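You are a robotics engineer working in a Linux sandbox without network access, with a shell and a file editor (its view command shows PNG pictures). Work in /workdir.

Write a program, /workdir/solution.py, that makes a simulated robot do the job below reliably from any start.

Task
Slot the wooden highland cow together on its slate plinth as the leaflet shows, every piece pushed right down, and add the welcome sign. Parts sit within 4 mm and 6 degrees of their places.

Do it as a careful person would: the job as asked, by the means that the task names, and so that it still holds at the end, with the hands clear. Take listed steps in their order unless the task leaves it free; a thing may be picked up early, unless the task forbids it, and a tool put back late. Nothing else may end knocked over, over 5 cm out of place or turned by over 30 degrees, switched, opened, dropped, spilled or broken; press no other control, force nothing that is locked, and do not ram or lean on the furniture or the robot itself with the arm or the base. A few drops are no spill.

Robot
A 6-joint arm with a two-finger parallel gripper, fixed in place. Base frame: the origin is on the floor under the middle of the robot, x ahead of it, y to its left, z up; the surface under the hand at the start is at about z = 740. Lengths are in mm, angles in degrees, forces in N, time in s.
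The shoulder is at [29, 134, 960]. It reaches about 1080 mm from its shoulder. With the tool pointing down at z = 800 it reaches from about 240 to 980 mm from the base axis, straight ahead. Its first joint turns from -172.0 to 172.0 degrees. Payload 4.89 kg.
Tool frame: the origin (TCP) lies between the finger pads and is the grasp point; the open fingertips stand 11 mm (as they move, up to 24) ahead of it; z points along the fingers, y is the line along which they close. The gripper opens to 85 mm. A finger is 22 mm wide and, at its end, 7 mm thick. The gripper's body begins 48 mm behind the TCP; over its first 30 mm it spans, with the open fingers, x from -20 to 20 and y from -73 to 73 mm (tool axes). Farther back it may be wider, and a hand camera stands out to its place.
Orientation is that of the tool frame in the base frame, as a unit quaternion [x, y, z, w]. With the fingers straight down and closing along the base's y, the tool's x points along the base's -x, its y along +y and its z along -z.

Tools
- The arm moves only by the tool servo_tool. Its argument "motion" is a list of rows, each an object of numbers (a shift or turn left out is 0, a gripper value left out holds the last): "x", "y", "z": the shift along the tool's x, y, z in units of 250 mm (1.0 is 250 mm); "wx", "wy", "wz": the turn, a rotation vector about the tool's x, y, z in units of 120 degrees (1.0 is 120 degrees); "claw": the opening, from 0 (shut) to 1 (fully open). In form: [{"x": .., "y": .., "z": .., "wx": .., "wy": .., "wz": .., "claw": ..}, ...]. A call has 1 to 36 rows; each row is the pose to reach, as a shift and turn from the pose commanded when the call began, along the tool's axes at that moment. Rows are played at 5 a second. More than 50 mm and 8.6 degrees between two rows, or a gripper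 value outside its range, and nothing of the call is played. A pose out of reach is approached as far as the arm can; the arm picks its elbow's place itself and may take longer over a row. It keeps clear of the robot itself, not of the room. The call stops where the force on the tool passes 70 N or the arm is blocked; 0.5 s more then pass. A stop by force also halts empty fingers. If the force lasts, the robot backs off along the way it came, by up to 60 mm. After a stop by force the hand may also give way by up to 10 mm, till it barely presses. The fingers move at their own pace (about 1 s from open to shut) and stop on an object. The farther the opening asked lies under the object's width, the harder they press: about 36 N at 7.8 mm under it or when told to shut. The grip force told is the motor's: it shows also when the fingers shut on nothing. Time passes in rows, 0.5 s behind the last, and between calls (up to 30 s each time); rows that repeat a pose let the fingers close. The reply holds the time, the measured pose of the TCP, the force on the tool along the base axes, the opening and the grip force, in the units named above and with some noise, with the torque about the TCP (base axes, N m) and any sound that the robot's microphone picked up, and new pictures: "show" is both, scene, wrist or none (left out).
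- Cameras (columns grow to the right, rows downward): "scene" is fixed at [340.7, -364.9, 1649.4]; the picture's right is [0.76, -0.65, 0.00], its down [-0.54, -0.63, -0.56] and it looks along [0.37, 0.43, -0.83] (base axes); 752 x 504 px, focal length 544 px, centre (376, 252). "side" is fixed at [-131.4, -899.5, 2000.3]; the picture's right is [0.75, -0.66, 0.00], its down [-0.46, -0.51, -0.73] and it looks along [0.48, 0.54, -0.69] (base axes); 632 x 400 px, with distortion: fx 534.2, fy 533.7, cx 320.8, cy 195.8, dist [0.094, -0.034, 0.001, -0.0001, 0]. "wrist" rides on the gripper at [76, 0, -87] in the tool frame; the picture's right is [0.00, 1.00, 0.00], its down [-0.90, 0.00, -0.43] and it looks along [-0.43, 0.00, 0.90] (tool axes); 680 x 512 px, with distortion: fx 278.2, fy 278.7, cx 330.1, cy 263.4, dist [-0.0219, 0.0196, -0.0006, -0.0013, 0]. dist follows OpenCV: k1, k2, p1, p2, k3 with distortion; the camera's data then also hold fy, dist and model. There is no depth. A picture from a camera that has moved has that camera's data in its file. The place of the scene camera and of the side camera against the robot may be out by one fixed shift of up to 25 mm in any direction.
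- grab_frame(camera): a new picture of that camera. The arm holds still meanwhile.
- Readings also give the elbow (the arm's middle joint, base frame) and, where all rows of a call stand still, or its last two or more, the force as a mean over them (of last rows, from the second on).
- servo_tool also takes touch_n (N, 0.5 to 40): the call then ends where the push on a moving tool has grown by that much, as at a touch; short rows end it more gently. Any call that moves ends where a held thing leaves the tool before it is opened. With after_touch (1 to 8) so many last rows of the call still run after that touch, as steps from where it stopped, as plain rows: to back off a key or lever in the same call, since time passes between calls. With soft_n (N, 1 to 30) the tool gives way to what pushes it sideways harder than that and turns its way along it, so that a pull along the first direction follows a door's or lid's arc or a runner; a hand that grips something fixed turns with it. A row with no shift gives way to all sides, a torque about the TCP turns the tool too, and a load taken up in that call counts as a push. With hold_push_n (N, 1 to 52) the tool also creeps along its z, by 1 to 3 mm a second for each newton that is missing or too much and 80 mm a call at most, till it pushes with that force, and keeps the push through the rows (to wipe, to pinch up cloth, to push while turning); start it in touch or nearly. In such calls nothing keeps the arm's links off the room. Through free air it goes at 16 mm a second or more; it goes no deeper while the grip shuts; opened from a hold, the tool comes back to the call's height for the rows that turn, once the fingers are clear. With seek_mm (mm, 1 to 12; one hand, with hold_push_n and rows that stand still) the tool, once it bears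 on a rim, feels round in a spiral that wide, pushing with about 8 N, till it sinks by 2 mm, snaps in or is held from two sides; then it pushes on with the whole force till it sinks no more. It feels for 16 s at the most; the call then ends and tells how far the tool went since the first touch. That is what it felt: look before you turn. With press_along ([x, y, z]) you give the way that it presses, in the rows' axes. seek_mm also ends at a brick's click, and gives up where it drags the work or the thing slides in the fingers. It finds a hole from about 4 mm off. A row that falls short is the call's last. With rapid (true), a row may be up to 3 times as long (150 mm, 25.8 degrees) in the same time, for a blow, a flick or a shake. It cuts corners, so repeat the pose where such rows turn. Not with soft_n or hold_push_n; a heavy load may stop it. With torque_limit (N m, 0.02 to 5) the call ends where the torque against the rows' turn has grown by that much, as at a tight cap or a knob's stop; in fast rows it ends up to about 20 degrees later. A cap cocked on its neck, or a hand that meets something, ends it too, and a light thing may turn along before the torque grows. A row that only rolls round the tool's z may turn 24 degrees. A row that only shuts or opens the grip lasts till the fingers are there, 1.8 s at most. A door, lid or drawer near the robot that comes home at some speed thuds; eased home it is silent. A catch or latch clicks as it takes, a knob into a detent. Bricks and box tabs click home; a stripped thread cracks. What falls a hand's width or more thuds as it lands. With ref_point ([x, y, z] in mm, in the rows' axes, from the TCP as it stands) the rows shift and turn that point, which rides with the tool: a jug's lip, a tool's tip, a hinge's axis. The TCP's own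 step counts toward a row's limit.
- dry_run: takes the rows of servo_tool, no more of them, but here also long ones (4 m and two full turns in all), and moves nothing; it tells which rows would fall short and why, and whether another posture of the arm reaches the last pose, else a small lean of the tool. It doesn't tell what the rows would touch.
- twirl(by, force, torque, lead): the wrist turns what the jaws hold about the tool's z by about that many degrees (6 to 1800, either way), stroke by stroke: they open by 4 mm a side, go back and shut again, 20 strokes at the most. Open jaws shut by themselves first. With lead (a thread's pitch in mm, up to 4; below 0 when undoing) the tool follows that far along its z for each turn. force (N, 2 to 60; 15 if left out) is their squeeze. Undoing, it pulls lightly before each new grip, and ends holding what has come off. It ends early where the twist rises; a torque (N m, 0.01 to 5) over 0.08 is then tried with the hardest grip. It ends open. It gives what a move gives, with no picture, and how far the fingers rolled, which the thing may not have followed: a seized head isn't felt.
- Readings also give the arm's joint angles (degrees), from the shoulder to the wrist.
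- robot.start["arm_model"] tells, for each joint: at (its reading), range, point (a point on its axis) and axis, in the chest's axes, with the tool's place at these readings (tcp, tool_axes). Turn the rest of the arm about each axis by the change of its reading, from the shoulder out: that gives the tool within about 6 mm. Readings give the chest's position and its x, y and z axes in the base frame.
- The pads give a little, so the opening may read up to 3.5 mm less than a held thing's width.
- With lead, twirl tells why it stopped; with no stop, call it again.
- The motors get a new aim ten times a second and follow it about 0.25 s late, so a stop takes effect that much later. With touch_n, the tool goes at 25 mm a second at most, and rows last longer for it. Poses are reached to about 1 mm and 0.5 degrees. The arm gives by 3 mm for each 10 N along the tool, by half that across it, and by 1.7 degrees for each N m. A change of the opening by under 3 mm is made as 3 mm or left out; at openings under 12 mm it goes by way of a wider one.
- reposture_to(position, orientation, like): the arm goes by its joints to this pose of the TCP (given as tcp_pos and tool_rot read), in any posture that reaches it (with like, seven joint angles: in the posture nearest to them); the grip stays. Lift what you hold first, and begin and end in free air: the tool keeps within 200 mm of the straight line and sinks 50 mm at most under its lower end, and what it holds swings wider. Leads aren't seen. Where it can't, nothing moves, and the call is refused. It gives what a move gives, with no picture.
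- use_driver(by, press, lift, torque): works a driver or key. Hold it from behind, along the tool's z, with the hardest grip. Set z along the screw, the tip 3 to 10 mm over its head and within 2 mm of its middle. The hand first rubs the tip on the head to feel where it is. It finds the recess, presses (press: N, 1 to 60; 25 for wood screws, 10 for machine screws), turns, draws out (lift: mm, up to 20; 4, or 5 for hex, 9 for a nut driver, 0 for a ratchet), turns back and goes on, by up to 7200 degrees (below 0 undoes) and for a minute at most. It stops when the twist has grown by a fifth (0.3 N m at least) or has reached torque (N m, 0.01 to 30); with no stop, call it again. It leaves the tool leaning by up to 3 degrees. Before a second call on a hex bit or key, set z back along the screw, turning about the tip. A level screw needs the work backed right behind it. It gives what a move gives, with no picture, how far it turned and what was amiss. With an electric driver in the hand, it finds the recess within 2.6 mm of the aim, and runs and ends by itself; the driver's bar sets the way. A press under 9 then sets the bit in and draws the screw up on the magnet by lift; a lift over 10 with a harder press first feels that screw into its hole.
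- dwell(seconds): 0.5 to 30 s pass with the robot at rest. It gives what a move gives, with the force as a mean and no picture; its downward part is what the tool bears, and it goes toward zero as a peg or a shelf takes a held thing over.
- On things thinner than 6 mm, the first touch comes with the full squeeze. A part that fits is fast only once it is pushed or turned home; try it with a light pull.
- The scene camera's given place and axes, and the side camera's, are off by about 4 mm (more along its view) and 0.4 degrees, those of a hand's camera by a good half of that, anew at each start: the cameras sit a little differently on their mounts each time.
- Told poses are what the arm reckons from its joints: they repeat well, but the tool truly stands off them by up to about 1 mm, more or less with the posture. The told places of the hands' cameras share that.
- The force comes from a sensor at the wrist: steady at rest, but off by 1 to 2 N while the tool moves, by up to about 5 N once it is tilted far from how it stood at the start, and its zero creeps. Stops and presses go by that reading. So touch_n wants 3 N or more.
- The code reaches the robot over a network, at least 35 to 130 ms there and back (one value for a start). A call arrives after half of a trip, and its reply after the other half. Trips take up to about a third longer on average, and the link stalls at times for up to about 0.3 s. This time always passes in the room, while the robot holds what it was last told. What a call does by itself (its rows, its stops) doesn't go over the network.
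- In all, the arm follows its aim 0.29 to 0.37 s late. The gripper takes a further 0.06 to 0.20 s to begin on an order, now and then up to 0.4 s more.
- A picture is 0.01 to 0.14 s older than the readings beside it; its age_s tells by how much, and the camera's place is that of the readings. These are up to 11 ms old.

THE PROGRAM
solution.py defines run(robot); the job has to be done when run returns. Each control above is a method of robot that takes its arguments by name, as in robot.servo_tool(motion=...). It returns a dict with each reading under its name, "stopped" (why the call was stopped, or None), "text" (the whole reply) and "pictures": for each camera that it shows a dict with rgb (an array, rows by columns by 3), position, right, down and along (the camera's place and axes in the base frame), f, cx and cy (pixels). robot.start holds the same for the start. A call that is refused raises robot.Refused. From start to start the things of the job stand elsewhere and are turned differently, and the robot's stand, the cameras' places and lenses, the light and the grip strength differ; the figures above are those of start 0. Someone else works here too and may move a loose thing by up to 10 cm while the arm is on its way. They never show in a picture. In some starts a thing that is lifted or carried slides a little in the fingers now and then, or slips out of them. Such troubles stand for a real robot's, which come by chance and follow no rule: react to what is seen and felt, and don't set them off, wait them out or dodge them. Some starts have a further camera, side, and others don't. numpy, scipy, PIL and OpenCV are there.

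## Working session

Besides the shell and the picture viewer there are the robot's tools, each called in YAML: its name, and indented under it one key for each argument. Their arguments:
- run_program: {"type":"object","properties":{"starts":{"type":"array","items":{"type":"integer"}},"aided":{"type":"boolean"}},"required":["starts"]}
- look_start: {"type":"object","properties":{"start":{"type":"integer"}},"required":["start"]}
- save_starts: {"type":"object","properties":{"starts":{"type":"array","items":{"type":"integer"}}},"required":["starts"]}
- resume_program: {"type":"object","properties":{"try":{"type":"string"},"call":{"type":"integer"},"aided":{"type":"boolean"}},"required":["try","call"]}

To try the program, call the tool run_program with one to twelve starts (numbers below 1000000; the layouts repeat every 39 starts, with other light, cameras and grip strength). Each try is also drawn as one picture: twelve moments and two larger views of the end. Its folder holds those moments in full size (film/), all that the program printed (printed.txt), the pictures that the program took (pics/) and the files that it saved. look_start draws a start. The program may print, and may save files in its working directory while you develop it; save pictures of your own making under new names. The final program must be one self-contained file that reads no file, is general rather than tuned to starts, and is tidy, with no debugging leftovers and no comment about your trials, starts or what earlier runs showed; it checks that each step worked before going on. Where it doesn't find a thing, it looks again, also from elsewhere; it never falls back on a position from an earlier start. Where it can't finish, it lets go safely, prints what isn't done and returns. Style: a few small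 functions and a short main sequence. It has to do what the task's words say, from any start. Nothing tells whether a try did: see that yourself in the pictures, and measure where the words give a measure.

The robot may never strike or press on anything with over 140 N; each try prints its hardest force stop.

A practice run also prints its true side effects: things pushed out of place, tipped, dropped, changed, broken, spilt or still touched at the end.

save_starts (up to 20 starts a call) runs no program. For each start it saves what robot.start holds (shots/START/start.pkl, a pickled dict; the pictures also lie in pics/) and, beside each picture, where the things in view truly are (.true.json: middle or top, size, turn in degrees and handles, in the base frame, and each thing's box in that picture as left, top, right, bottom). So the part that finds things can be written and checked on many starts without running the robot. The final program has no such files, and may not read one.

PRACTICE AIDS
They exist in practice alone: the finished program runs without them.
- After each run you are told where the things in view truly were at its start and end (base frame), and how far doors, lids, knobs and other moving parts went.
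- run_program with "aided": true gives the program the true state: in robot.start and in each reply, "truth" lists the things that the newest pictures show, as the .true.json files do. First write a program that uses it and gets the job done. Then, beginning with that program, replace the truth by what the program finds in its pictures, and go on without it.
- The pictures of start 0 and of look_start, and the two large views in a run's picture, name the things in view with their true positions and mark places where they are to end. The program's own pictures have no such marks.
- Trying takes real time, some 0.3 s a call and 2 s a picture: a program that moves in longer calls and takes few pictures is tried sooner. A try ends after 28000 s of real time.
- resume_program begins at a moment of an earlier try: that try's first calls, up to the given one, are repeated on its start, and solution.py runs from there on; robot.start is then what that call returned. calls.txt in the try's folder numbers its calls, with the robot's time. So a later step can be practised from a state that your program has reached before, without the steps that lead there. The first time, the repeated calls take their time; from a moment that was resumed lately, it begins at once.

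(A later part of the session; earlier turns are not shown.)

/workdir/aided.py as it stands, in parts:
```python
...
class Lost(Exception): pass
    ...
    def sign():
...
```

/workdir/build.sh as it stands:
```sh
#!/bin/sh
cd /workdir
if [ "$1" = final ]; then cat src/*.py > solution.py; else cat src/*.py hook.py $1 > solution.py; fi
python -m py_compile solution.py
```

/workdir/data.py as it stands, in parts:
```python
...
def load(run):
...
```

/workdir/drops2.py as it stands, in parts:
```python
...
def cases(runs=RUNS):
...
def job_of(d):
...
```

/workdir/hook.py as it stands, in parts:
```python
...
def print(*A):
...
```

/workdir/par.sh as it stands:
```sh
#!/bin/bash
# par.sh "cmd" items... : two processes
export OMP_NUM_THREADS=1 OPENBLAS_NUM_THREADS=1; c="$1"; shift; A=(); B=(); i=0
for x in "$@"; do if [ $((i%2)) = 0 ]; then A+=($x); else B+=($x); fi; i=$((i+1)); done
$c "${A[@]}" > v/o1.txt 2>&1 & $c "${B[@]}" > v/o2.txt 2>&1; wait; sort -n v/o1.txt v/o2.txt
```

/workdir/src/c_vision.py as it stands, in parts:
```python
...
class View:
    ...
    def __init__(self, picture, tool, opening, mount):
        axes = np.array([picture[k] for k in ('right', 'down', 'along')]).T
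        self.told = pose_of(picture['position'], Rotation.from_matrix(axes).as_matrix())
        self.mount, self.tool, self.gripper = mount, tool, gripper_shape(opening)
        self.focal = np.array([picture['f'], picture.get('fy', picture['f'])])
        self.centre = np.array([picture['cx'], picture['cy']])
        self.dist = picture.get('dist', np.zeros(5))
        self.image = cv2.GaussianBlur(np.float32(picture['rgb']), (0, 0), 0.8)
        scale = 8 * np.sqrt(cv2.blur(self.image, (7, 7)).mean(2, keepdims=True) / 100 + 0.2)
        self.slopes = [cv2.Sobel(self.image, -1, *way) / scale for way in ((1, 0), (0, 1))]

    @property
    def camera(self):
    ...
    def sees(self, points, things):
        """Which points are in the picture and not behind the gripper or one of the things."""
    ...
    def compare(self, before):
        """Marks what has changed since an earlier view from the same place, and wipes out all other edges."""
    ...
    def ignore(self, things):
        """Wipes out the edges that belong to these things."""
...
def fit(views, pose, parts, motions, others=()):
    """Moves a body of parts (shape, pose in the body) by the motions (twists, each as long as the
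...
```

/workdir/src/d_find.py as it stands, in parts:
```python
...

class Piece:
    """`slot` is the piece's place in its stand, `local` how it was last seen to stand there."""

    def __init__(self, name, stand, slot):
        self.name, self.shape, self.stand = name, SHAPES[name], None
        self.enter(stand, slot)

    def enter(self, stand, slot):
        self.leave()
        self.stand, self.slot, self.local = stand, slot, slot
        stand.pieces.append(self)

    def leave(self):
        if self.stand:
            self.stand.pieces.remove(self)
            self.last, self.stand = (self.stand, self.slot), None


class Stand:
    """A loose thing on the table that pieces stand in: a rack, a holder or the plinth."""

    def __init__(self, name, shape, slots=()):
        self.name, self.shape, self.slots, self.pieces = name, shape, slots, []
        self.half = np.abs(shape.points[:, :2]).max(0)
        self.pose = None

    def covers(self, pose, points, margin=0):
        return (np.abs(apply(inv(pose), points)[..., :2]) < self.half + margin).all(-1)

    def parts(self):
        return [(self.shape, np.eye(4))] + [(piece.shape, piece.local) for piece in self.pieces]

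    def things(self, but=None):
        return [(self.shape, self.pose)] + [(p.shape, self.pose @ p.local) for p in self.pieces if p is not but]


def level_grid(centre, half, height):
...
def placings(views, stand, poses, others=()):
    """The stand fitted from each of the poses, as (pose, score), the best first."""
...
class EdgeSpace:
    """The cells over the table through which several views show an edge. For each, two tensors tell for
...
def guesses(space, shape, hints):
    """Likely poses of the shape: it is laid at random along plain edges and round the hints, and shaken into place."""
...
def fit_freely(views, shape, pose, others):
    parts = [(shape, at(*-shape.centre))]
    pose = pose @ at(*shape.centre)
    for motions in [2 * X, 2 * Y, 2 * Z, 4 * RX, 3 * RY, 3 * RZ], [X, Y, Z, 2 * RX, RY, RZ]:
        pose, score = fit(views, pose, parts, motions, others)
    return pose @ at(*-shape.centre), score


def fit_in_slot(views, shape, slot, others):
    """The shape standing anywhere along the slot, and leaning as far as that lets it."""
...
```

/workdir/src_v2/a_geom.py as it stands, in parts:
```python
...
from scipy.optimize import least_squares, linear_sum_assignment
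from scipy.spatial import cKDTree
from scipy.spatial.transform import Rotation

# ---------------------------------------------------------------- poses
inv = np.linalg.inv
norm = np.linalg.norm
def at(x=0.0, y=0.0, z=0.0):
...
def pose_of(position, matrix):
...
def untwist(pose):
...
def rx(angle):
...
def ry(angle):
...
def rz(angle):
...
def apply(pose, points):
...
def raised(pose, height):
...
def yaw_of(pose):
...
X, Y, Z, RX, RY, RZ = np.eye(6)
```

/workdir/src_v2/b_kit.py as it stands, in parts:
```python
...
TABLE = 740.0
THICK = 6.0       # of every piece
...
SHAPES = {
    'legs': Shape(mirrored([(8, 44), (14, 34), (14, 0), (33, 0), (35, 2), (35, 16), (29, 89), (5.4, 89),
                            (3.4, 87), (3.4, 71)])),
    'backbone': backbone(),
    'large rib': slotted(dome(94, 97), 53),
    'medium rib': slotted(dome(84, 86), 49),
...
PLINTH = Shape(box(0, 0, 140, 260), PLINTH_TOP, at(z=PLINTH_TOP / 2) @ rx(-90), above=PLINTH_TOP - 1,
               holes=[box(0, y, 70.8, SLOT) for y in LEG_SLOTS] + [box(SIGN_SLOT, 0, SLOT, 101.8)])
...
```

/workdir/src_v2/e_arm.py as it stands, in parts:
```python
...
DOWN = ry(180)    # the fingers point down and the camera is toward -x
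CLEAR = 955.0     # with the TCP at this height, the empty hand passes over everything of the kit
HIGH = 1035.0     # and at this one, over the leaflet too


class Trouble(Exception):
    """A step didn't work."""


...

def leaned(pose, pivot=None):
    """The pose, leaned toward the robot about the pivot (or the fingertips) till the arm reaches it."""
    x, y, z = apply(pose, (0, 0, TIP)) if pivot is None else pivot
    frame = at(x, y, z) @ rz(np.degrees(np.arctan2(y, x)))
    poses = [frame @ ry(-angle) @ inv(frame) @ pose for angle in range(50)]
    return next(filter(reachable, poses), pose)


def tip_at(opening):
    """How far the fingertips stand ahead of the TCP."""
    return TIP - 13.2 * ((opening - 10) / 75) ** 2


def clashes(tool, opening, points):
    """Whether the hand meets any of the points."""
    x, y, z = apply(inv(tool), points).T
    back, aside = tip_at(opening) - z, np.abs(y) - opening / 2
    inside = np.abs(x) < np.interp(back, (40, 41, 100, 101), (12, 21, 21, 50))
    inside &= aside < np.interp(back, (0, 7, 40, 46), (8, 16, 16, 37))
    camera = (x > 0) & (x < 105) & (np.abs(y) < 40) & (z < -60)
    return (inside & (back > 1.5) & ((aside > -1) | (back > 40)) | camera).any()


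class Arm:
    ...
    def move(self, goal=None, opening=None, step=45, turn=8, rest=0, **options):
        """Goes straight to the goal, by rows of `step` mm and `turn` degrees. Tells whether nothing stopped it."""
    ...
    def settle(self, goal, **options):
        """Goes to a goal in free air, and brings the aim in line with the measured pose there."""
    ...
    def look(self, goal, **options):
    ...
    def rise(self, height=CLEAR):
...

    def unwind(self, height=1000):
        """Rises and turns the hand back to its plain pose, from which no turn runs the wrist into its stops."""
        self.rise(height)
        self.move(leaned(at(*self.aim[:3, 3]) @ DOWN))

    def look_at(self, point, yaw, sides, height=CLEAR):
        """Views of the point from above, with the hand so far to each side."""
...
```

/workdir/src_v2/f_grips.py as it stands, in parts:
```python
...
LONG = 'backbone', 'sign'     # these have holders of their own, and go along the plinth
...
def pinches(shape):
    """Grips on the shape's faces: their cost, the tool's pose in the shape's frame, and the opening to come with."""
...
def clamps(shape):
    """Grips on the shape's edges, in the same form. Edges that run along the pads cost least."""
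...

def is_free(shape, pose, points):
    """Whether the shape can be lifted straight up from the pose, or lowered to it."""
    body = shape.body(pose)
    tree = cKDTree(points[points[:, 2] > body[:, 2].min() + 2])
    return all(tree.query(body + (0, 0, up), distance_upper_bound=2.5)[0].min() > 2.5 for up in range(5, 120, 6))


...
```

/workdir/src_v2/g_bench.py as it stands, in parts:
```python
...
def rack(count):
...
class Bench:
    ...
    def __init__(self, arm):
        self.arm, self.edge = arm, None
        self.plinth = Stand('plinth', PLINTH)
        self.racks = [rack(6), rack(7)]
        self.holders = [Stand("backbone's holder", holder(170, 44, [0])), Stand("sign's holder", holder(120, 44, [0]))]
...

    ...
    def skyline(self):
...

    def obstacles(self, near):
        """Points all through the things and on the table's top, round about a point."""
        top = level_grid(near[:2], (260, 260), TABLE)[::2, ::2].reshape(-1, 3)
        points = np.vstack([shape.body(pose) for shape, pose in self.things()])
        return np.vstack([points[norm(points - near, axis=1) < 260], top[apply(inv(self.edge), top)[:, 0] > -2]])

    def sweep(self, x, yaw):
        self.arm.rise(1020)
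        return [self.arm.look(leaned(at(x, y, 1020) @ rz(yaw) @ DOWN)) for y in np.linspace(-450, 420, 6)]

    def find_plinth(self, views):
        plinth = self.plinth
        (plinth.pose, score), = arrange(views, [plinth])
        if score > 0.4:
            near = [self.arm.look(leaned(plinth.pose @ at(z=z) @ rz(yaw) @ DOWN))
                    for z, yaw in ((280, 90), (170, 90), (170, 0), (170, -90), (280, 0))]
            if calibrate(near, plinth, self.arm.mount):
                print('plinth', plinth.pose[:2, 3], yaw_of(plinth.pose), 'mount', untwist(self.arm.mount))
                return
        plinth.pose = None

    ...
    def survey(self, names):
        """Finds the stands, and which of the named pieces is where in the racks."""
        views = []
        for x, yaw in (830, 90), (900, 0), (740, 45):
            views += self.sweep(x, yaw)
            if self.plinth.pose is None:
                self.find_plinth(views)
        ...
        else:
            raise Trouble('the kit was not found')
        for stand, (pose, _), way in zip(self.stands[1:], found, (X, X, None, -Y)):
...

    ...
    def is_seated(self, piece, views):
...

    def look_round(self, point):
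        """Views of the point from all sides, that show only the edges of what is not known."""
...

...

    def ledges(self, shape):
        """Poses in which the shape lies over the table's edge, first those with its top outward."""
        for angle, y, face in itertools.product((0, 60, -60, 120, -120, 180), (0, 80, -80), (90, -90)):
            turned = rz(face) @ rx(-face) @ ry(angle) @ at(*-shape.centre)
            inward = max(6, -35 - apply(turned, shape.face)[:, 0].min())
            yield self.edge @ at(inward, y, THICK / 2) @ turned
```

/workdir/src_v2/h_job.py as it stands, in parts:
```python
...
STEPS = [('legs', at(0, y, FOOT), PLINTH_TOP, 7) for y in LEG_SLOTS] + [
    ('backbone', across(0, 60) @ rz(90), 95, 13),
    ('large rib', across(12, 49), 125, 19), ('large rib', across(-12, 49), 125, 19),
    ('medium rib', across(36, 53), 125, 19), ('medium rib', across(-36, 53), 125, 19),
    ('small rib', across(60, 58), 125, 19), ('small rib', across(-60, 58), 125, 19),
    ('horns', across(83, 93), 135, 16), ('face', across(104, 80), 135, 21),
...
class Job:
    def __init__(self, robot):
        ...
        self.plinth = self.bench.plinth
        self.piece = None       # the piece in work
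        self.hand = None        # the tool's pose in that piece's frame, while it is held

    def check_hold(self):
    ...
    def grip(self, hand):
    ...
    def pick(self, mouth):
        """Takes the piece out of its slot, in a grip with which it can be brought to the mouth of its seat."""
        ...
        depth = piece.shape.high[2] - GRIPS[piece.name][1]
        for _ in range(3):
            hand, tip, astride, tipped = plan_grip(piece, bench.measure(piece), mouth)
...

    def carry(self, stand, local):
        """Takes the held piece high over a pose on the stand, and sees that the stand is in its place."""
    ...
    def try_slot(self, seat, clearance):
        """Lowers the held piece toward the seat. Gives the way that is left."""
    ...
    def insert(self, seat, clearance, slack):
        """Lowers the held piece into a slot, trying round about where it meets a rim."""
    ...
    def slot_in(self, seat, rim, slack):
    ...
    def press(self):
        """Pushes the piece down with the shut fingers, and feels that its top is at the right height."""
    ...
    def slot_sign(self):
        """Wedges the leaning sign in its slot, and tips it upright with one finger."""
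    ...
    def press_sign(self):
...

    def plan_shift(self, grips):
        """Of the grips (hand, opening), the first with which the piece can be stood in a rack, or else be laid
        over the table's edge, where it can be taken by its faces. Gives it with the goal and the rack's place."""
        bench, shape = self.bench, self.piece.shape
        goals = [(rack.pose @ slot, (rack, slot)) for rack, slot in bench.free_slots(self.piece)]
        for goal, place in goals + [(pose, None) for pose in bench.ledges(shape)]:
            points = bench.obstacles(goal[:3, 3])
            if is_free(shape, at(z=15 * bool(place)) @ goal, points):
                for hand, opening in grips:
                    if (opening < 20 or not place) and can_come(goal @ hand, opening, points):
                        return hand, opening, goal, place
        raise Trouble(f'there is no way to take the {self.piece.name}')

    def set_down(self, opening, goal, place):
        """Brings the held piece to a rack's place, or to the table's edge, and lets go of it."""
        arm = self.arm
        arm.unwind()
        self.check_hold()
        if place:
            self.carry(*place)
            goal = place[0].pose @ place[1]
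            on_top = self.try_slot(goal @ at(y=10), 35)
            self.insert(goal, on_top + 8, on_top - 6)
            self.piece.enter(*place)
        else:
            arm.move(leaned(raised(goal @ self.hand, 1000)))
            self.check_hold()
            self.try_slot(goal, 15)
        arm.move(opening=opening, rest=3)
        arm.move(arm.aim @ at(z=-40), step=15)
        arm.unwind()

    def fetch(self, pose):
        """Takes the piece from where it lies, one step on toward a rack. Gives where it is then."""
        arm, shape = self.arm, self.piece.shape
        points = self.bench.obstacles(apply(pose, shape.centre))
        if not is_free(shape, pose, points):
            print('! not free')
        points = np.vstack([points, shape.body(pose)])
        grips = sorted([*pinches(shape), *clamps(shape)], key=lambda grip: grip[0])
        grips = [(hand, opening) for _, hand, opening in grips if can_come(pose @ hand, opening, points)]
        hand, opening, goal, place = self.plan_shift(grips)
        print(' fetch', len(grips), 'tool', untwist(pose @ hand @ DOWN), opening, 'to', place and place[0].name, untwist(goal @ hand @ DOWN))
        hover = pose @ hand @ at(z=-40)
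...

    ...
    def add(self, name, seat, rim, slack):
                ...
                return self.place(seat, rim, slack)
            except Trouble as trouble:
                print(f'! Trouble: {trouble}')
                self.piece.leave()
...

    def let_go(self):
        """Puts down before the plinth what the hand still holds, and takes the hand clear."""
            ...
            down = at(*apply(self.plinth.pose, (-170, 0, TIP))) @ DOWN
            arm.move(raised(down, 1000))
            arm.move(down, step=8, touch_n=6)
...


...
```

```bash
cd /workdir && python - <<'E'
def sub(p, pairs):
    s=open(p).read()
    for a,b in pairs:
        assert a in s,(p,a)
        s=s.replace(a,b)
    open(p,'w').write(s)
def between(p,a,b,new):
    s=open(p).read(); i=s.index(a); j=s.index(b,i) if b else len(s)
    open(p,'w').write(s[:i]+new+s[j:])

sub('src/c_vision.py',[("        self.slopes = [cv2.Sobel(self.image, -1, *way) / scale for way in ((1, 0), (0, 1))]\n",
"        self.slopes = [cv2.Sobel(self.image, -1, *way) / scale for way in ((1, 0), (0, 1))]\n        self.changed = np.ones(self.image.shape[:2], np.float32)\n")])

between('src/d_find.py','class Piece:','class Stand:','''class Piece:
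    """`slot` is the piece's place in its stand, `local` how it was last seen to stand there."""

    def __init__(self, name, stand, slot):
        self.name, self.shape, self.stand = name, SHAPES[name], None
        self.enter(stand, slot)

    def enter(self, stand, slot):
        self.stand, self.slot, self.local = stand, slot, slot
        stand.pieces.append(self)
        if stand.shape is not PLINTH:
            self.home = stand, slot

    def leave(self):
        if self.stand:
            self.stand.pieces.remove(self)
            self.stand = None


''')
sub('src/d_find.py',[('''    return pose @ at(*-shape.centre), score
''','''    pose = pose @ at(*-shape.centre)
    shown = sum(view.sees(apply(pose, shape.face[::40]), others).mean() for view in views)
    return pose, score * min(1, shown / 1.5)
''')])

between('src/e_arm.py','class Trouble','def leaned(','''OPEN_AIR = 720.0, 0.0, 1080.0


class Trouble(Exception):
    """A step didn't work, and may be tried again."""


class Stuck(Exception):
    """The job can't go on."""


def is_level(pose):
    return pose[2, 2] > -0.4


def wrist_at(pose):
    """The middles of the wrist's joints, from the hand inward. A level hand hangs under the wrist."""
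    outer = apply(pose, (0, 0, -242))
    x, y, _ = outer - SHOULDER
    across = rz(np.degrees(np.arctan2(y, x) - np.arcsin(min(1, 134 / np.hypot(x, y)))))[:3, 1]
    link = np.cross(pose[:3, 2], across)
    link *= 100 / norm(link) * (-np.sign(link[2]) if is_level(pose) else 1)
    return np.array([outer, outer - link, outer - link - 134 * across])


def reachable(pose):
    """Whether the arm is long enough for the pose, and its wrist keeps off its stops and the robot's body."""
    outer, middle, inner = wrist_at(pose)
    bend = abs(pose[:3, 2] @ (middle - inner)) / 134
    if is_level(pose):
        free = abs(pose[2, 2]) < 0.15 and bend < 0.96 and norm(outer[:2] - (100, -40)) > 245
    else:
        free = bend < 0.83 and pose[:3, 0] @ (outer - middle) < 96
    return free and norm(inner - SHOULDER) < 804


''')
sub('src/e_arm.py',[("CLEAR = 955.0 ","SHOULDER = 60, 0, 960\nCLEAR = 955.0 "),("# and at this one, over the leaflet too\n\n\nOPEN_AIR","# and at this one, over the leaflet too\nOPEN_AIR"),
('''def tip_at(opening):''','''def plain(pose):
    """High over the pose's place, pointing down, and with the wrist midway between its stops."""
    x, y, z = pose[:3, 3]
    return leaned(at(x, y, max(z, HIGH)) @ rz(np.degrees(np.arctan2(y, x)) - 10) @ DOWN)


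def tip_at(opening):'''),
('''    """Whether the hand meets any of the points."""
    x, y, z = apply(inv(tool), points).T
''','''    """Whether the hand or the wrist meets any of the points."""
    local = apply(inv(tool), points)
    if cdist(wrist_at(tool), points[local[:, 2] < -100]).min(initial=100) < 62:
        return True
    x, y, z = local[(np.abs(local[:, :2]) < 105).all(1)].T
'''),
('''    def unwind(self, height=1000):
        """Rises and turns the hand back to its plain pose, from which no turn runs the wrist into its stops."""
        self.rise(height)
        self.move(leaned(at(*self.aim[:3, 3]) @ DOWN))
''','''    def turn_over(self, pose):
        """Turns the wrist over in open air, from a hand that points down to a level one, or back."""
        self.move(pose_of(OPEN_AIR, self.aim[:3, :3]))
        like = [0, 10, 0, 110, 55, -90, 0] if is_level(pose) else [0, 10, 0, 90, 100, 90, 0]
        turn = Rotation.from_matrix(pose[:3, :3]).as_quat()
        self.reply = self.robot.reposture_to(position=list(OPEN_AIR), orientation=turn.tolist(), like=like)
        self.aim = self.pose if self.reply['stopped'] else pose_of(OPEN_AIR, pose[:3, :3])

    def unwind(self):
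        self.rise(HIGH)
        self.turn_over(DOWN) if is_level(self.aim) else self.move(plain(self.aim))

    def swing(self, goal):
        """Goes high over a goal that may be turned in any way."""
        self.unwind()
        self.turn_over(goal) if is_level(goal) else self.move(plain(goal))
        self.move(leaned(raised(goal, HIGH)))
''')])
sub('src/a_geom.py',[("from scipy.spatial import cKDTree\n","from scipy.spatial import cKDTree\nfrom scipy.spatial.distance import cdist\n")])

between('src/f_grips.py','def is_free(',None,'''def is_free(shape, pose, points, way=(0, 0, 1)):
    """Whether the shape can be drawn out of the pose this way and then be lifted, or come in the same way."""
    body = shape.body(pose)
    tree = cKDTree(points[(points[:, 2] > body[:, 2].min() + 2) & (norm(points - body.mean(0), axis=1) < 200)])
    shifts = (min(far, 30) * np.array(way) + (0, 0, max(0, far - 30)) for far in range(10, 140, 5))
    return not any(np.isfinite(tree.query(body + shift, distance_upper_bound=1.8)[0]).any() for shift in shifts)


def can_come(tool, opening, points):
    """Whether the hand can come down behind the pose, go straight to it, and rise from it."""
    hover = tool @ at(z=-30)
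    poses = [tool, hover, at(z=30) @ hover, at(z=70) @ hover]
    return all(map(reachable, poses)) and not any(clashes(pose, opening, points) for pose in poses)
''')

between('src/g_bench.py','    def obstacles(self','    def find_plinth(','''    def obstacles(self, near):
        """Points all through the things, the table and the place of the leaflet, round about a point."""
        table = level_grid(near[:2], (200, 200), TABLE)[::2, ::2].reshape(-1, 3)
        inward = apply(inv(self.edge), table)[:, 0]
        front = [table[np.abs(inward - 2) < 4] - (0, 0, depth) for depth in (6, 12, 20, 40)]
        leaflet = [(175 + 0.4 * z, y, 120 + z) for y in range(-300, 301, 20) for z in range(0, 150, 20)]
        points = np.vstack([shape.body(pose) for shape, pose in self.things()] + [apply(self.plinth.pose, leaflet)])
        return np.vstack([points[norm(points - near, axis=1) < 380], table[inward > -2], *front])

    def scan(self, shift=0):
        """Views of the whole table, from three rows of places."""
        self.arm.unwind()
        self.arm.move(opening=85)
        return [self.arm.look(leaned(at(x, y, HIGH) @ at(shift, shift) @ rz(yaw) @ DOWN))
                for x, first, last, yaw in ((830, -390, 480, 90), (960, 420, -450, 0), (650, -510, 360, -90))
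                for y in np.linspace(first, last, 6)]

''')
between('src/g_bench.py','        views = []\n        for x, yaw in','            if self.plinth.pose is None:','''        self.first_scan = self.scan()
        for views in self.first_scan[:6], self.first_scan, None:
            views = views or self.first_scan + self.scan(-60)
''')
between('src/g_bench.py','    def look_round(','    def ledges(','''    def refit(self, views):
        """Measures anew the stands and the pieces in them, which a falling piece may have shifted."""
        for stand in self.stands[1:]:
            pose, score = placings(views, stand, [stand.pose], self.things(but=stand))[0]
            stand.pose = pose if score > 0.3 else stand.pose
            for piece in stand.pieces:
                pose, score = fit(views, stand.pose @ piece.local, [(piece.shape, np.eye(4))], [15 * X, 5 * RX],
                                  self.things(piece))
                piece.local = inv(stand.pose) @ pose if score > 0.3 else piece.local

    def locate(self, piece, seat):
        """Looks all over the table for a piece that went astray. Gives its pose, and its place (stand, slot)
        if it stands where it was taken from, or in its seat."""
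        places = piece.home, (self.plinth, seat)
        for again in False, True:
            views = self.scan()
            for stand, slot in places if again else ():
                views += self.arm.look_at((stand.pose @ slot)[:3, 3], 0, (-110, 110), 990)
            self.refit(views)
            things, slots = self.things(), [stand.pose @ slot for stand, slot in places]
            for view in views:
                view.ignore(things)
            found = [(*fit_in_slot(views, piece.shape, slot, things), place) for slot, place in zip(slots, places)]
            found = [(pose, score + 0.06, place) for pose, score, place in found
                     if place is piece.home or norm(pose[:3, 3] - slots[1][:3, 3]) < 4]
            for view, before in zip(views, self.first_scan):
                view.compare(before)
            space = EdgeSpace(views, things)
            found += [(*fit_freely(views, piece.shape, pose, things), None) for pose in guesses(space, piece.shape, slots)]
            pose, score, place = max(found, key=lambda item: item[1])
            print(' locate', piece.name, *['%s %.2f %s |' % (np.int32(apply(p, piece.shape.centre)), s, c and c[0].name) for p, s, c in sorted([f for f in found if f[2] or f[0] is pose] + sorted([f for f in found if norm(f[0][:3, 3] - pose[:3, 3]) > 25], key=lambda f: -f[1])[:1], key=lambda f: -f[1])], 'up %.2f' % pose[2, 1])
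            if score > 0.24:
                return pose, place
        raise Stuck(f'the {piece.name} was not found')

    def free_slots(self, piece):
        """Where the piece could be stood, as (stand, slot), the nearest to the robot first."""
        free = [(rack, slot @ rz(180 * (piece.name in LONG))) for rack in self.racks for slot in rack.slots
                if all(norm(other.slot[:3, 3] - slot[:3, 3]) > 10 for other in rack.pieces)]
        return sorted(free + [piece.home], key=lambda place: norm((place[0].pose @ place[1])[:2, 3]))

''')
between('src/g_bench.py','    def ledges(',None,'''    def ledges(self, shape):
        """Poses in which the shape lies over the table's edge where a level hand can come, first with its top outward."""
        places = [self.edge @ at(y=y) for y in sorted(range(-440, 441, 40), key=abs)]
        places = [place for place in places if reachable(place @ at(-70) @ ry(90))]
        for angle, place, face in itertools.product((0, 60, -60, 120, -120, 180), places, (90, -90)):
            turned = rz(face) @ rx(-face) @ ry(angle) @ at(*-shape.centre)
            inward = max(6, -35 - apply(turned, shape.face)[:, 0].min())
            yield place @ at(inward, 0, THICK / 2) @ turned
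''')
sub('src/g_bench.py',[("self.arm, self.edge = arm, None","self.arm, self.edge, self.first_scan = arm, None, []"),("raise Trouble('the kit was not found')","raise Stuck('the kit was not found')")])

between('src/h_job.py','    def plan_shift(','    def let_go(','''    def plan_shift(self, grips):
        """Of the grips (hand, opening), the first with which the piece can be stood in a slot, or else be laid over
        the table's edge, where it can be taken by its faces. Gives it with the goal and the slot's place."""
        bench, shape = self.bench, self.piece.shape
        slots = [(stand.pose @ slot, (stand, slot)) for stand, slot in bench.free_slots(self.piece)]
        for goal, place in slots + [(pose, None) for pose in bench.ledges(shape)]:
            points = bench.obstacles(goal[:3, 3])
            if is_free(shape, at(z=5 if place else -8) @ goal, points):
                for hand, opening in grips:
                    if (opening < 20 or not place) and can_come(goal @ hand, opening, points):
                        return hand, opening, goal, place

    def set_down(self, opening, goal, place):
        """Brings the held piece to a slot, or to the table's edge, and lets go of it."""
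        arm = self.arm
        arm.swing(goal @ self.hand)
        self.check_hold()
        if place:
            self.carry(*place)
            goal = place[0].pose @ place[1]
            on_top = self.try_slot(goal @ at(y=10), 35)
            self.insert(goal, on_top + 8, on_top - 6)
            self.piece.enter(*place)
        else:
            self.try_slot(goal, 15)
        arm.move(opening=opening, rest=3)
        arm.move(arm.aim @ at(z=-30), step=15)
        arm.unwind()

    def fetch(self, pose):
        """Takes the piece from where it lies, one stage on toward a slot."""
        arm, shape = self.arm, self.piece.shape
        others = self.bench.obstacles(apply(pose, shape.centre))
        points = np.vstack([others, shape.body(pose)])
        grips = sorted([*pinches(shape), *clamps(shape)], key=lambda grip: grip[0] + 25 * self.random.random())
        grips = [(hand, opening) for _, hand, opening in grips if can_come(pose @ hand, opening, points)]
        n = len(grips)
        grips = [(hand, opening) for hand, opening in grips[:200] if is_free(shape, pose, others, -(pose @ hand)[:3, 2])]
        plan = grips and self.plan_shift(grips)
        print(' fetch', n, len(grips), *((' axis', (pose @ plan[0])[:3, 2], 'at', apply(plan[0], (0, 0, tip_at(plan[1]))), plan[1], 'to', plan[3] and plan[3][0].name, (plan[2] @ plan[0])[:3, 3], (plan[2] @ plan[0])[:3, 2]) if plan else ()))
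        if not plan:
            raise Stuck(f'there is no way to take the {self.piece.name}')
        hand, opening, goal, place = plan
        hover = pose @ hand @ at(z=-30)
        arm.swing(hover)
        arm.settle(hover, step=30, opening=opening)
        if not arm.move(pose @ hand, step=4, rest=1, touch_n=6) and norm((arm.pose - pose @ hand)[:3, 3]) > 3:
            arm.move(hover, step=10)
            raise Trouble(f'the fingers did not get round the {self.piece.name}')
        self.grip(hand)
        arm.move(at(z=30) @ arm.aim if is_level(hover) else hover, step=8)
        self.check_hold()
        self.set_down(opening, goal, place)

    def rescue(self, seat):
        """Takes a piece that stands nowhere one stage on toward a slot, unless it is found in one."""
        if self.arm.holds:
            plan = self.plan_shift([(self.hand, 16 if self.arm.reply['opening'] < 12 else 85)])
            if not plan:
                raise Stuck(f'there is no place for the {self.piece.name}')
            return self.set_down(*plan[1:])
        pose, place = self.bench.locate(self.piece, seat)
        self.piece.enter(*place) if place else self.fetch(pose)

    # ------------------------------------------------------------ the steps

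    def place(self, seat, rim, slack):
        piece, plinth = self.piece, self.plinth
        if piece.stand is not plinth:
            self.pick(raised(plinth.pose @ seat, TABLE + rim + 20))
            self.slot_sign() if piece.name == 'sign' else self.slot_in(seat, rim, slack)
            piece.enter(plinth, seat)
        if piece.name != 'legs':
            self.press_sign() if piece.name == 'sign' else self.press()
        point = apply(plinth.pose @ seat, (0, -60 * (piece.name == 'sign'), 0))
        if not self.bench.is_seated(piece, self.arm.look_at(point, yaw_of(plinth.pose), (-60, 60), 965)):
            raise Trouble(f'the {piece.name} does not sit right')

    def add(self, name, seat, rim, slack):
        """One step of the leaflet. After any trouble the piece is looked for, and the step tried again."""
        goal = (self.plinth.pose @ seat)[:3, 3]
        self.piece = min((piece for stand in self.bench.stands[1:] for piece in stand.pieces if piece.name == name),
                         key=lambda piece: norm((piece.stand.pose @ piece.slot)[:3, 3] - goal))
        for _ in range(16):
            try:
                if self.piece.stand:
                    return self.place(seat, rim, slack)
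                self.rescue(seat)
            except Trouble as trouble:
                print(f'! Trouble: {trouble}')
                self.piece.leave()
        raise Stuck(f'the {name} could not be put in')

''')
sub('src/h_job.py',[("        self.piece = None ","        self.random = np.random.default_rng(0)\n        self.piece = None "),("    except Trouble as trouble:\n        print(f'Not done","    except (Stuck, Trouble, robot.Refused) as trouble:\n        print(f'Not done"),("arm.move(raised(down, 1000))","arm.move(raised(down, HIGH))")])
E
cat > t8.py <<'E'
from drops2 import *
sel=[int(a) for a in sys.argv[1:]]
for i,d in enumerate(cases()):
    if i not in sel: continue
    job=job_of(d); b=job.bench; shape=job.piece.shape
    pose=pickle.load(open(f'v/locb{i}.pkl','rb'))[0][0]
    for k in range(2):
        t0=time.time()
        others=b.obstacles(apply(pose,shape.centre)); points=np.vstack([others,shape.body(pose)])
        G=sorted([*pinches(shape),*clamps(shape)],key=lambda g:g[0])
        grips=[(h,o) for _,h,o in G if can_come(pose@h,o,points)]; t1=time.time(); n=len(grips)
        grips=[(h,o) for h,o in grips[:200] if is_free(shape,pose,others,-(pose@h)[:3,2])]; t2=time.time()
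        plan=grips and job.plan_shift(grips)
        head='%d %s n_z %.2f: %d %d %d t %.0f %.0f %.0f'%(i,d['name'],pose[2,1],len(G),n,len(grips),t1-t0,t2-t1,time.time()-t2)
        if not plan: print(head,'NO WAY'); break
        hand,opening,goal,place=plan
        print(head,'axis',np.round((pose@hand)[:3,2],1),'op %.0f'%opening,'at',np.int32(apply(hand,(0,0,tip_at(opening)))),place and 'rack',np.int32(goal[:2,3]),np.round((goal@hand)[:3,2],1),flush=True)
        pose=goal
        if place: break
E
./par.sh "python t8.py" 1 2 7 8 10 12 15 17 18 19 21 22 23 24 25
```

```text
1 large rib n_z -0.95: 948 18 14 t 1 0 0 axis [ 0.1  0.3 -0.9] op 60 at [-35   0  11] None [ 719 -100] [-0. -0. -1.]
1 large rib n_z -1.00: 948 206 200 t 3 2 0 axis [ 1. -0. -0.] op 16 at [ 0  0 72] rack [856 252] [ 0. -0. -1.]
2 large rib n_z 0.98: 948 6 6 t 0 0 0 axis [ 0.2  0.  -1. ] op 60 at [-36   3  10] None [ 719 -100] [-0.2 -0.2 -0.9]
2 large rib n_z 1.00: 948 206 200 t 3 2 0 axis [ 1. -0. -0.] op 16 at [ 0  0 72] rack [856 252] [ 0. -0. -1.]
7 horns n_z -0.97: 3404 500 200 t 7 3 0 axis [ 0.3 -0.  -1. ] op 54 at [ 0  0 26] None [600 160] [-0. -0. -1.]
7 horns n_z -1.00: 3404 1208 200 t 10 1 0 axis [ 1. -0. -0.] op 16 at [ 0  0 46] rack [686 207] [ 0. -0. -1.]
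8 muzzle n_z -0.01: 2412 159 14 t 2 1 1 axis [ 0.9 -0.1 -0.4] op 16 at [-2  0 32] None [574 178] [ 1.  -0.3 -0. ]
8 muzzle n_z 1.00: 2412 898 200 t 7 1 0 axis [ 1. -0. -0.] op 16 at [-10   0  27] rack [ 701 -260] [ 0.9  0.1 -0.5]
10 medium rib n_z -0.73: 922 34 0 t 1 0 0 NO WAY
12 sign n_z -1.00: 3352 1424 200 t 13 1 0 axis [ 1. -0. -0.] op 16 at [ 0  0 27] rack [ 724 -182] [-0.  0. -1.]
12 sign n_z -1.00: 3352 545 200 t 5 1 0 axis [ 0. -0. -1.] op 50 at [10  0 19] None [632 128] [ 0. -0. -1.]
15 small rib n_z -0.94: 2656 203 198 t 4 3 0 axis [ 0.2  0.3 -0.9] op 84 at [ 0 -1 25] None [ 646 -221] [-0.  0. -1.]
15 small rib n_z -1.00: 2656 859 200 t 8 1 0 axis [ 1. -0. -0.] op 16 at [ 0  0 49] rack [697 148] [ 0. -0. -1.]
17 large rib n_z 0.97: 948 27 27 t 1 1 0 axis [-0.  -0.2 -1. ] op 60 at [-35   3  12] None [ 668 -220] [ 0.2  0.2 -0.9]
17 large rib n_z 1.00: 948 123 123 t 2 1 0 axis [ 1. -0. -0.] op 16 at [ 0  0 72] rack [767 235] [ 0. -0. -1.]
18 large rib n_z -0.18: 948 172 65 t 2 1 0 axis [ 0.8 -0.2 -0.6] op 16 at [-19   0  65] rack [767 235] [ 0.6 -0.3 -0.7]
19 medium rib n_z 0.53: 922 96 0 t 2 0 0 NO WAY
21 legs n_z 0.68: 2376 181 0 t 3 1 0 NO WAY
22 legs n_z 0.47: 2376 162 102 t 2 1 0 axis [-0.1 -0.7 -0.7] op 78 at [ 0  4 48] None [710  49] [ 0.3  0.  -0.9]
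22 legs n_z 1.00: 2376 729 200 t 6 1 0 axis [ 1.  0. -0.] op 16 at [ 0  0 64] rack [ 796 -286] [ 0. -0. -1.]
23 large rib n_z -0.87: 948 12 0 t 1 0 0 NO WAY
24 medium rib n_z -0.95: 922 37 37 t 1 1 0 axis [ 0.3 -0.  -1. ] op 85 at [ 0  0 71] None [607 169] [-0. -0. -1.]
24 medium rib n_z -1.00: 922 150 150 t 2 1 0 axis [ 1. -0. -0.] op 16 at [ 0  0 61] rack [683 316] [ 0. -0. -1.]
25 medium rib n_z 0.50: 922 220 0 t 2 1 0 NO WAY
```

```bash
cd /workdir && cat > ed.py <<'E'
def sub(p, *pairs):
    p='src/'+p; s=open(p).read()
    for a,b in pairs:
        assert a in s,(p,a)
        s=s.replace(a,b)
    open(p,'w').write(s)
def between(p,a,b,new):
    p='src/'+p; s=open(p).read(); i=s.index(a); j=s.index(b,i) if b else len(s)
    open(p,'w').write(s[:i]+new+s[j:])
E
python - <<'E'
from ed import *
between('f_grips.py','def is_free(',None,'''def is_free(shape, pose, points, way=(0, 0, 1)):
    """Whether the shape can be drawn out of the pose this way and then be lifted, or come in the same way."""
    face = apply(pose, shape.face[::7])
    tree = cKDTree(points[(points[:, 2] > face[:, 2].min() + 2) & (norm(points - face.mean(0), axis=1) < 200)])
    shifts = (min(far, 30) * np.array(way) + (0, 0, max(0, far - 30)) for far in range(10, 140, 4))
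    return all(np.isfinite(tree.query(face + shift, distance_upper_bound=2)[0]).sum() < 4 for shift in shifts)


def can_come(tool, opening, points):
    """Whether the hand can come down behind the pose, go straight to it, and rise from it."""
    hover = tool @ at(z=-30)
    poses = [tool, hover, at(z=30) @ hover, at(z=70) @ hover]
    if -0.6 < tool[2, 2] < -0.15 or not all(map(reachable, poses)):
        return False
    return not any(clashes(pose, opening, points) for pose in poses)


def grips_on(shape, pose, others, random):
    """The ways (hand, opening) to take the shape from the pose, the best first, though a little shuffled."""
    points = np.vstack([others, shape.body(pose)])
    grips = sorted([*pinches(shape), *clamps(shape)],
                   key=lambda grip: grip[0] + 60 * (pose @ grip[1])[2, 2] + 20 * random.random())
    return list(itertools.islice(((hand, opening) for _, hand, opening in grips if can_come(pose @ hand, opening, points)
                                  and is_free(shape, pose, others, -(pose @ hand)[:3, 2])), 150))
''')
between('h_job.py','        others = self.bench.obstacles(apply','        plan = grips and','''        grips = grips_on(shape, pose, self.bench.obstacles(apply(pose, shape.centre)), self.random)
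''')
sub('h_job.py',("print(' fetch', n, len(grips)","print(' fetch', len(grips)"),("is_free(shape, at(z=5 if place else -8) @ goal, points)","is_free(shape, goal, points)"))
s=open('t8.py').read()
a=s.index("        others="); b=s.index("        plan=grips")
s=s[:a]+"        grips=grips_on(shape,pose,b.obstacles(apply(pose,shape.centre)),job.random); t2=time.time()\n"+s[b:]
s=s.replace("head='%d %s n_z %.2f: %d %d %d t %.0f %.0f %.0f'%(i,d['name'],pose[2,1],len(G),n,len(grips),t1-t0,t2-t1,time.time()-t2)","head='%d.%d %s n_z %.2f: %d t %.0f %.0f'%(i,k,d['name'],pose[2,1],len(grips),t2-t0,time.time()-t2)").replace("range(2)","range(3)")
open('t8.py','w').write(s)
E
./par.sh "python t8.py" 1 8 10 12 18 19 21 22 23 24 25
```

```text
1.0 large rib n_z -0.95: 18 t 1 0 axis [ 0.1  0.3 -0.9] op 60 at [-35   0  11] None [ 719 -100] [-0. -0. -1.]
1.1 large rib n_z -1.00: 150 t 3 0 axis [ 1. -0. -0.] op 16 at [ 0  0 72] rack [856 252] [ 0. -0. -1.]
8.0 muzzle n_z -0.01: 105 t 2 0 axis [-0.2  0.  -1. ] op 16 at [ 0  0 18] rack [686 207] [ 0. -0. -1.]
10.0 medium rib n_z -0.73: 6 t 1 0 axis [-0.   0.1 -1. ] op 85 at [ 0 -6 73] None [657 129] [ 0.6 -0.  -0.8]
10.1 medium rib n_z -1.00: 150 t 3 0 axis [ 1. -0. -0.] op 16 at [ 0  0 61] rack [ 725 -183] [ 0. -0. -1.]
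12.0 sign n_z -1.00: 150 t 2 0 axis [ 0. -0. -1.] op 50 at [10  0 19] None [632 128] [-0.  0. -1.]
12.1 sign n_z -1.00: 150 t 2 0 axis [ 1. -0. -0.] op 16 at [ 0  0 27] rack [ 724 -182] [-0.  0. -1.]
18.0 large rib n_z -0.18: 133 t 3 0 axis [ 0.1 -0.2 -1. ] op 16 at [ 0  0 72] rack [767 235] [-0.  0. -1.]
19.0 medium rib n_z 0.53: 29 t 2 0 axis [ 0.4  0.5 -0.7] op 16 at [-11   0  60] rack [710 111] [ 0.5 -0.2 -0.9]
21.0 legs n_z 0.68: 0 t 4 0 NO WAY
22.0 legs n_z 0.47: 102 t 3 0 axis [-0.1 -0.7 -0.7] op 78 at [ 0  4 48] None [710  49] [ 0.3  0.  -0.9]
22.1 legs n_z 1.00: 150 t 2 0 axis [ 1.  0. -0.] op 16 at [ 0  0 64] rack [ 796 -286] [ 0. -0. -1.]
23.0 large rib n_z -0.87: 0 t 0 0 NO WAY
24.0 medium rib n_z -0.95: 37 t 1 0 axis [ 0.3 -0.  -1. ] op 85 at [ 0  0 71] None [607 169] [-0. -0. -1.]
24.1 medium rib n_z -1.00: 150 t 3 0 axis [ 1. -0. -0.] op 16 at [ 0  0 61] rack [683 316] [ 0. -0. -1.]
25.0 medium rib n_z 0.50: 12 t 3 0 axis [-0.1  0.6 -0.8] op 85 at [ 0  4 72] None [607 169] [ 0.3 -0.  -0.9]
25.1 medium rib n_z 1.00: 150 t 3 0 axis [ 1. -0. -0.] op 16 at [ 0  0 61] rack [683 316] [ 0. -0. -1.]
```

```bash
cd /workdir && python - <<'E'
from ed import *
sub('f_grips.py',("    face = apply(pose, shape.face[::7])\n","    face = apply(pose, shape.centre + 0.92 * (shape.face[::7] - shape.centre))\n"))
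E
./par.sh "python t8.py" 10 21 23 25 | grep "\.0 "
cat > inject.py <<'E'


_carry, _pick = Job.carry, Job.pick
_P = {'legs': .3, 'backbone': .5, 'sign': .6, 'large rib': .2, 'medium rib': .2, 'small rib': .2}
def _c(self, stand, local):
    arm, bench, piece = self.arm, self.bench, self.piece
    if not hasattr(self, 'rng'): self.rng = np.random.default_rng(int(abs(self.plinth.pose[0, 3] * 1e6)))
    rng = self.rng
    if stand is self.plinth and not hasattr(piece, 'tested'):
        piece.tested = True
        if rng.random() < _P.get(piece.name, .4):
            over = leaned(raised(stand.pose @ local, bench.skyline() + 15) @ self.hand)
            if rng.random() < .35:
                arm.move(at(z=rng.uniform(.3, 1) * (over[2, 3] - arm.aim[2, 3])) @ arm.aim); arm.move(opening=9.5, rest=2); how = 'rise'
            else:
                arm.rise(over[2, 3]); way = untwist(inv(arm.aim) @ over); n = int(np.ceil(max(norm(way[:3]) / 45, norm(way[3:]) / 8))); k = rng.integers(0, n)
                rows = [dict(zip(('x', 'y', 'z', 'wx', 'wy', 'wz'), (way * min(1, (i + 1) / n) / np.repeat((250, 120), 3)).tolist()), claw=0 if i < k else 14 / 85) for i in range(k + 3)]
                arm.reply = arm.robot.servo_tool(motion=rows); arm.aim = arm.pose; how = 'traverse %d/%d' % (k, n)
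            arm.move(opening=0, rest=4)
            print('! DROP', piece.name, how)
            self.check_hold()
    return _carry(self, stand, local)
Job.carry = _c
def print(*A, _p=print):
    if A and str(A[0]).startswith('! Trouble') and 'not in the hand' in A[0]: A = (A[0][1:],)
    _p(*A)
def run(robot):
    job = Job(robot)
    job.bench.survey([step[0] for step in STEPS if step[0] not in LONG])
    for step in STEPS:
        try: job.add(*step)
        except (Stuck, robot.Refused) as t:
            print('! STUCK', t); job.let_go()
            if step[0] in ('legs', 'backbone'): return
            job.bench.first_scan = job.bench.scan()
    job.let_go()
E
./build.sh inject.py; cat > rec.py <<'E'
import sys,re
for d in sys.argv[1:]:
    print('==',d); skip=0
    for l in open(d+'/log.txt'):
        w=l.split()
        if len(w)<2: continue
        if w[1] in('!','locate','fetch','Trouble:','Not') or w[1]=='stop' and (w[2] not in('lower','slot_sign','press_sign') or 'REACH' in l) or w[1]=='grip' and not 5<float(w[-1])<7 and float(w[-1])>0:
            t=re.sub(r'\s+',' ',l.strip()); t=re.sub(r'(\d)\.\d+(?=[ \],])',lambda m:m.group(0) if w[1] in('locate','fetch') else m.group(1),t)
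            t=t.replace('stopped in row','row').replace('the force on the tool changed by as much as was as','touch')
            print(' ',t[:165])
E
```

```text
10.0 medium rib n_z -0.73: 6 t 1 0 axis [-0.   0.1 -1. ] op 85 at [ 0 -6 73] None [657 129] [ 0.6 -0.  -0.8]
21.0 legs n_z 0.68: 0 t 4 0 NO WAY
23.0 large rib n_z -0.87: 0 t 0 0 NO WAY
25.0 medium rib n_z 0.50: 12 t 3 0 axis [-0.1  0.6 -0.8] op 85 at [ 0  4 72] None [607 169] [ 0.3 -0.  -0.9]
```

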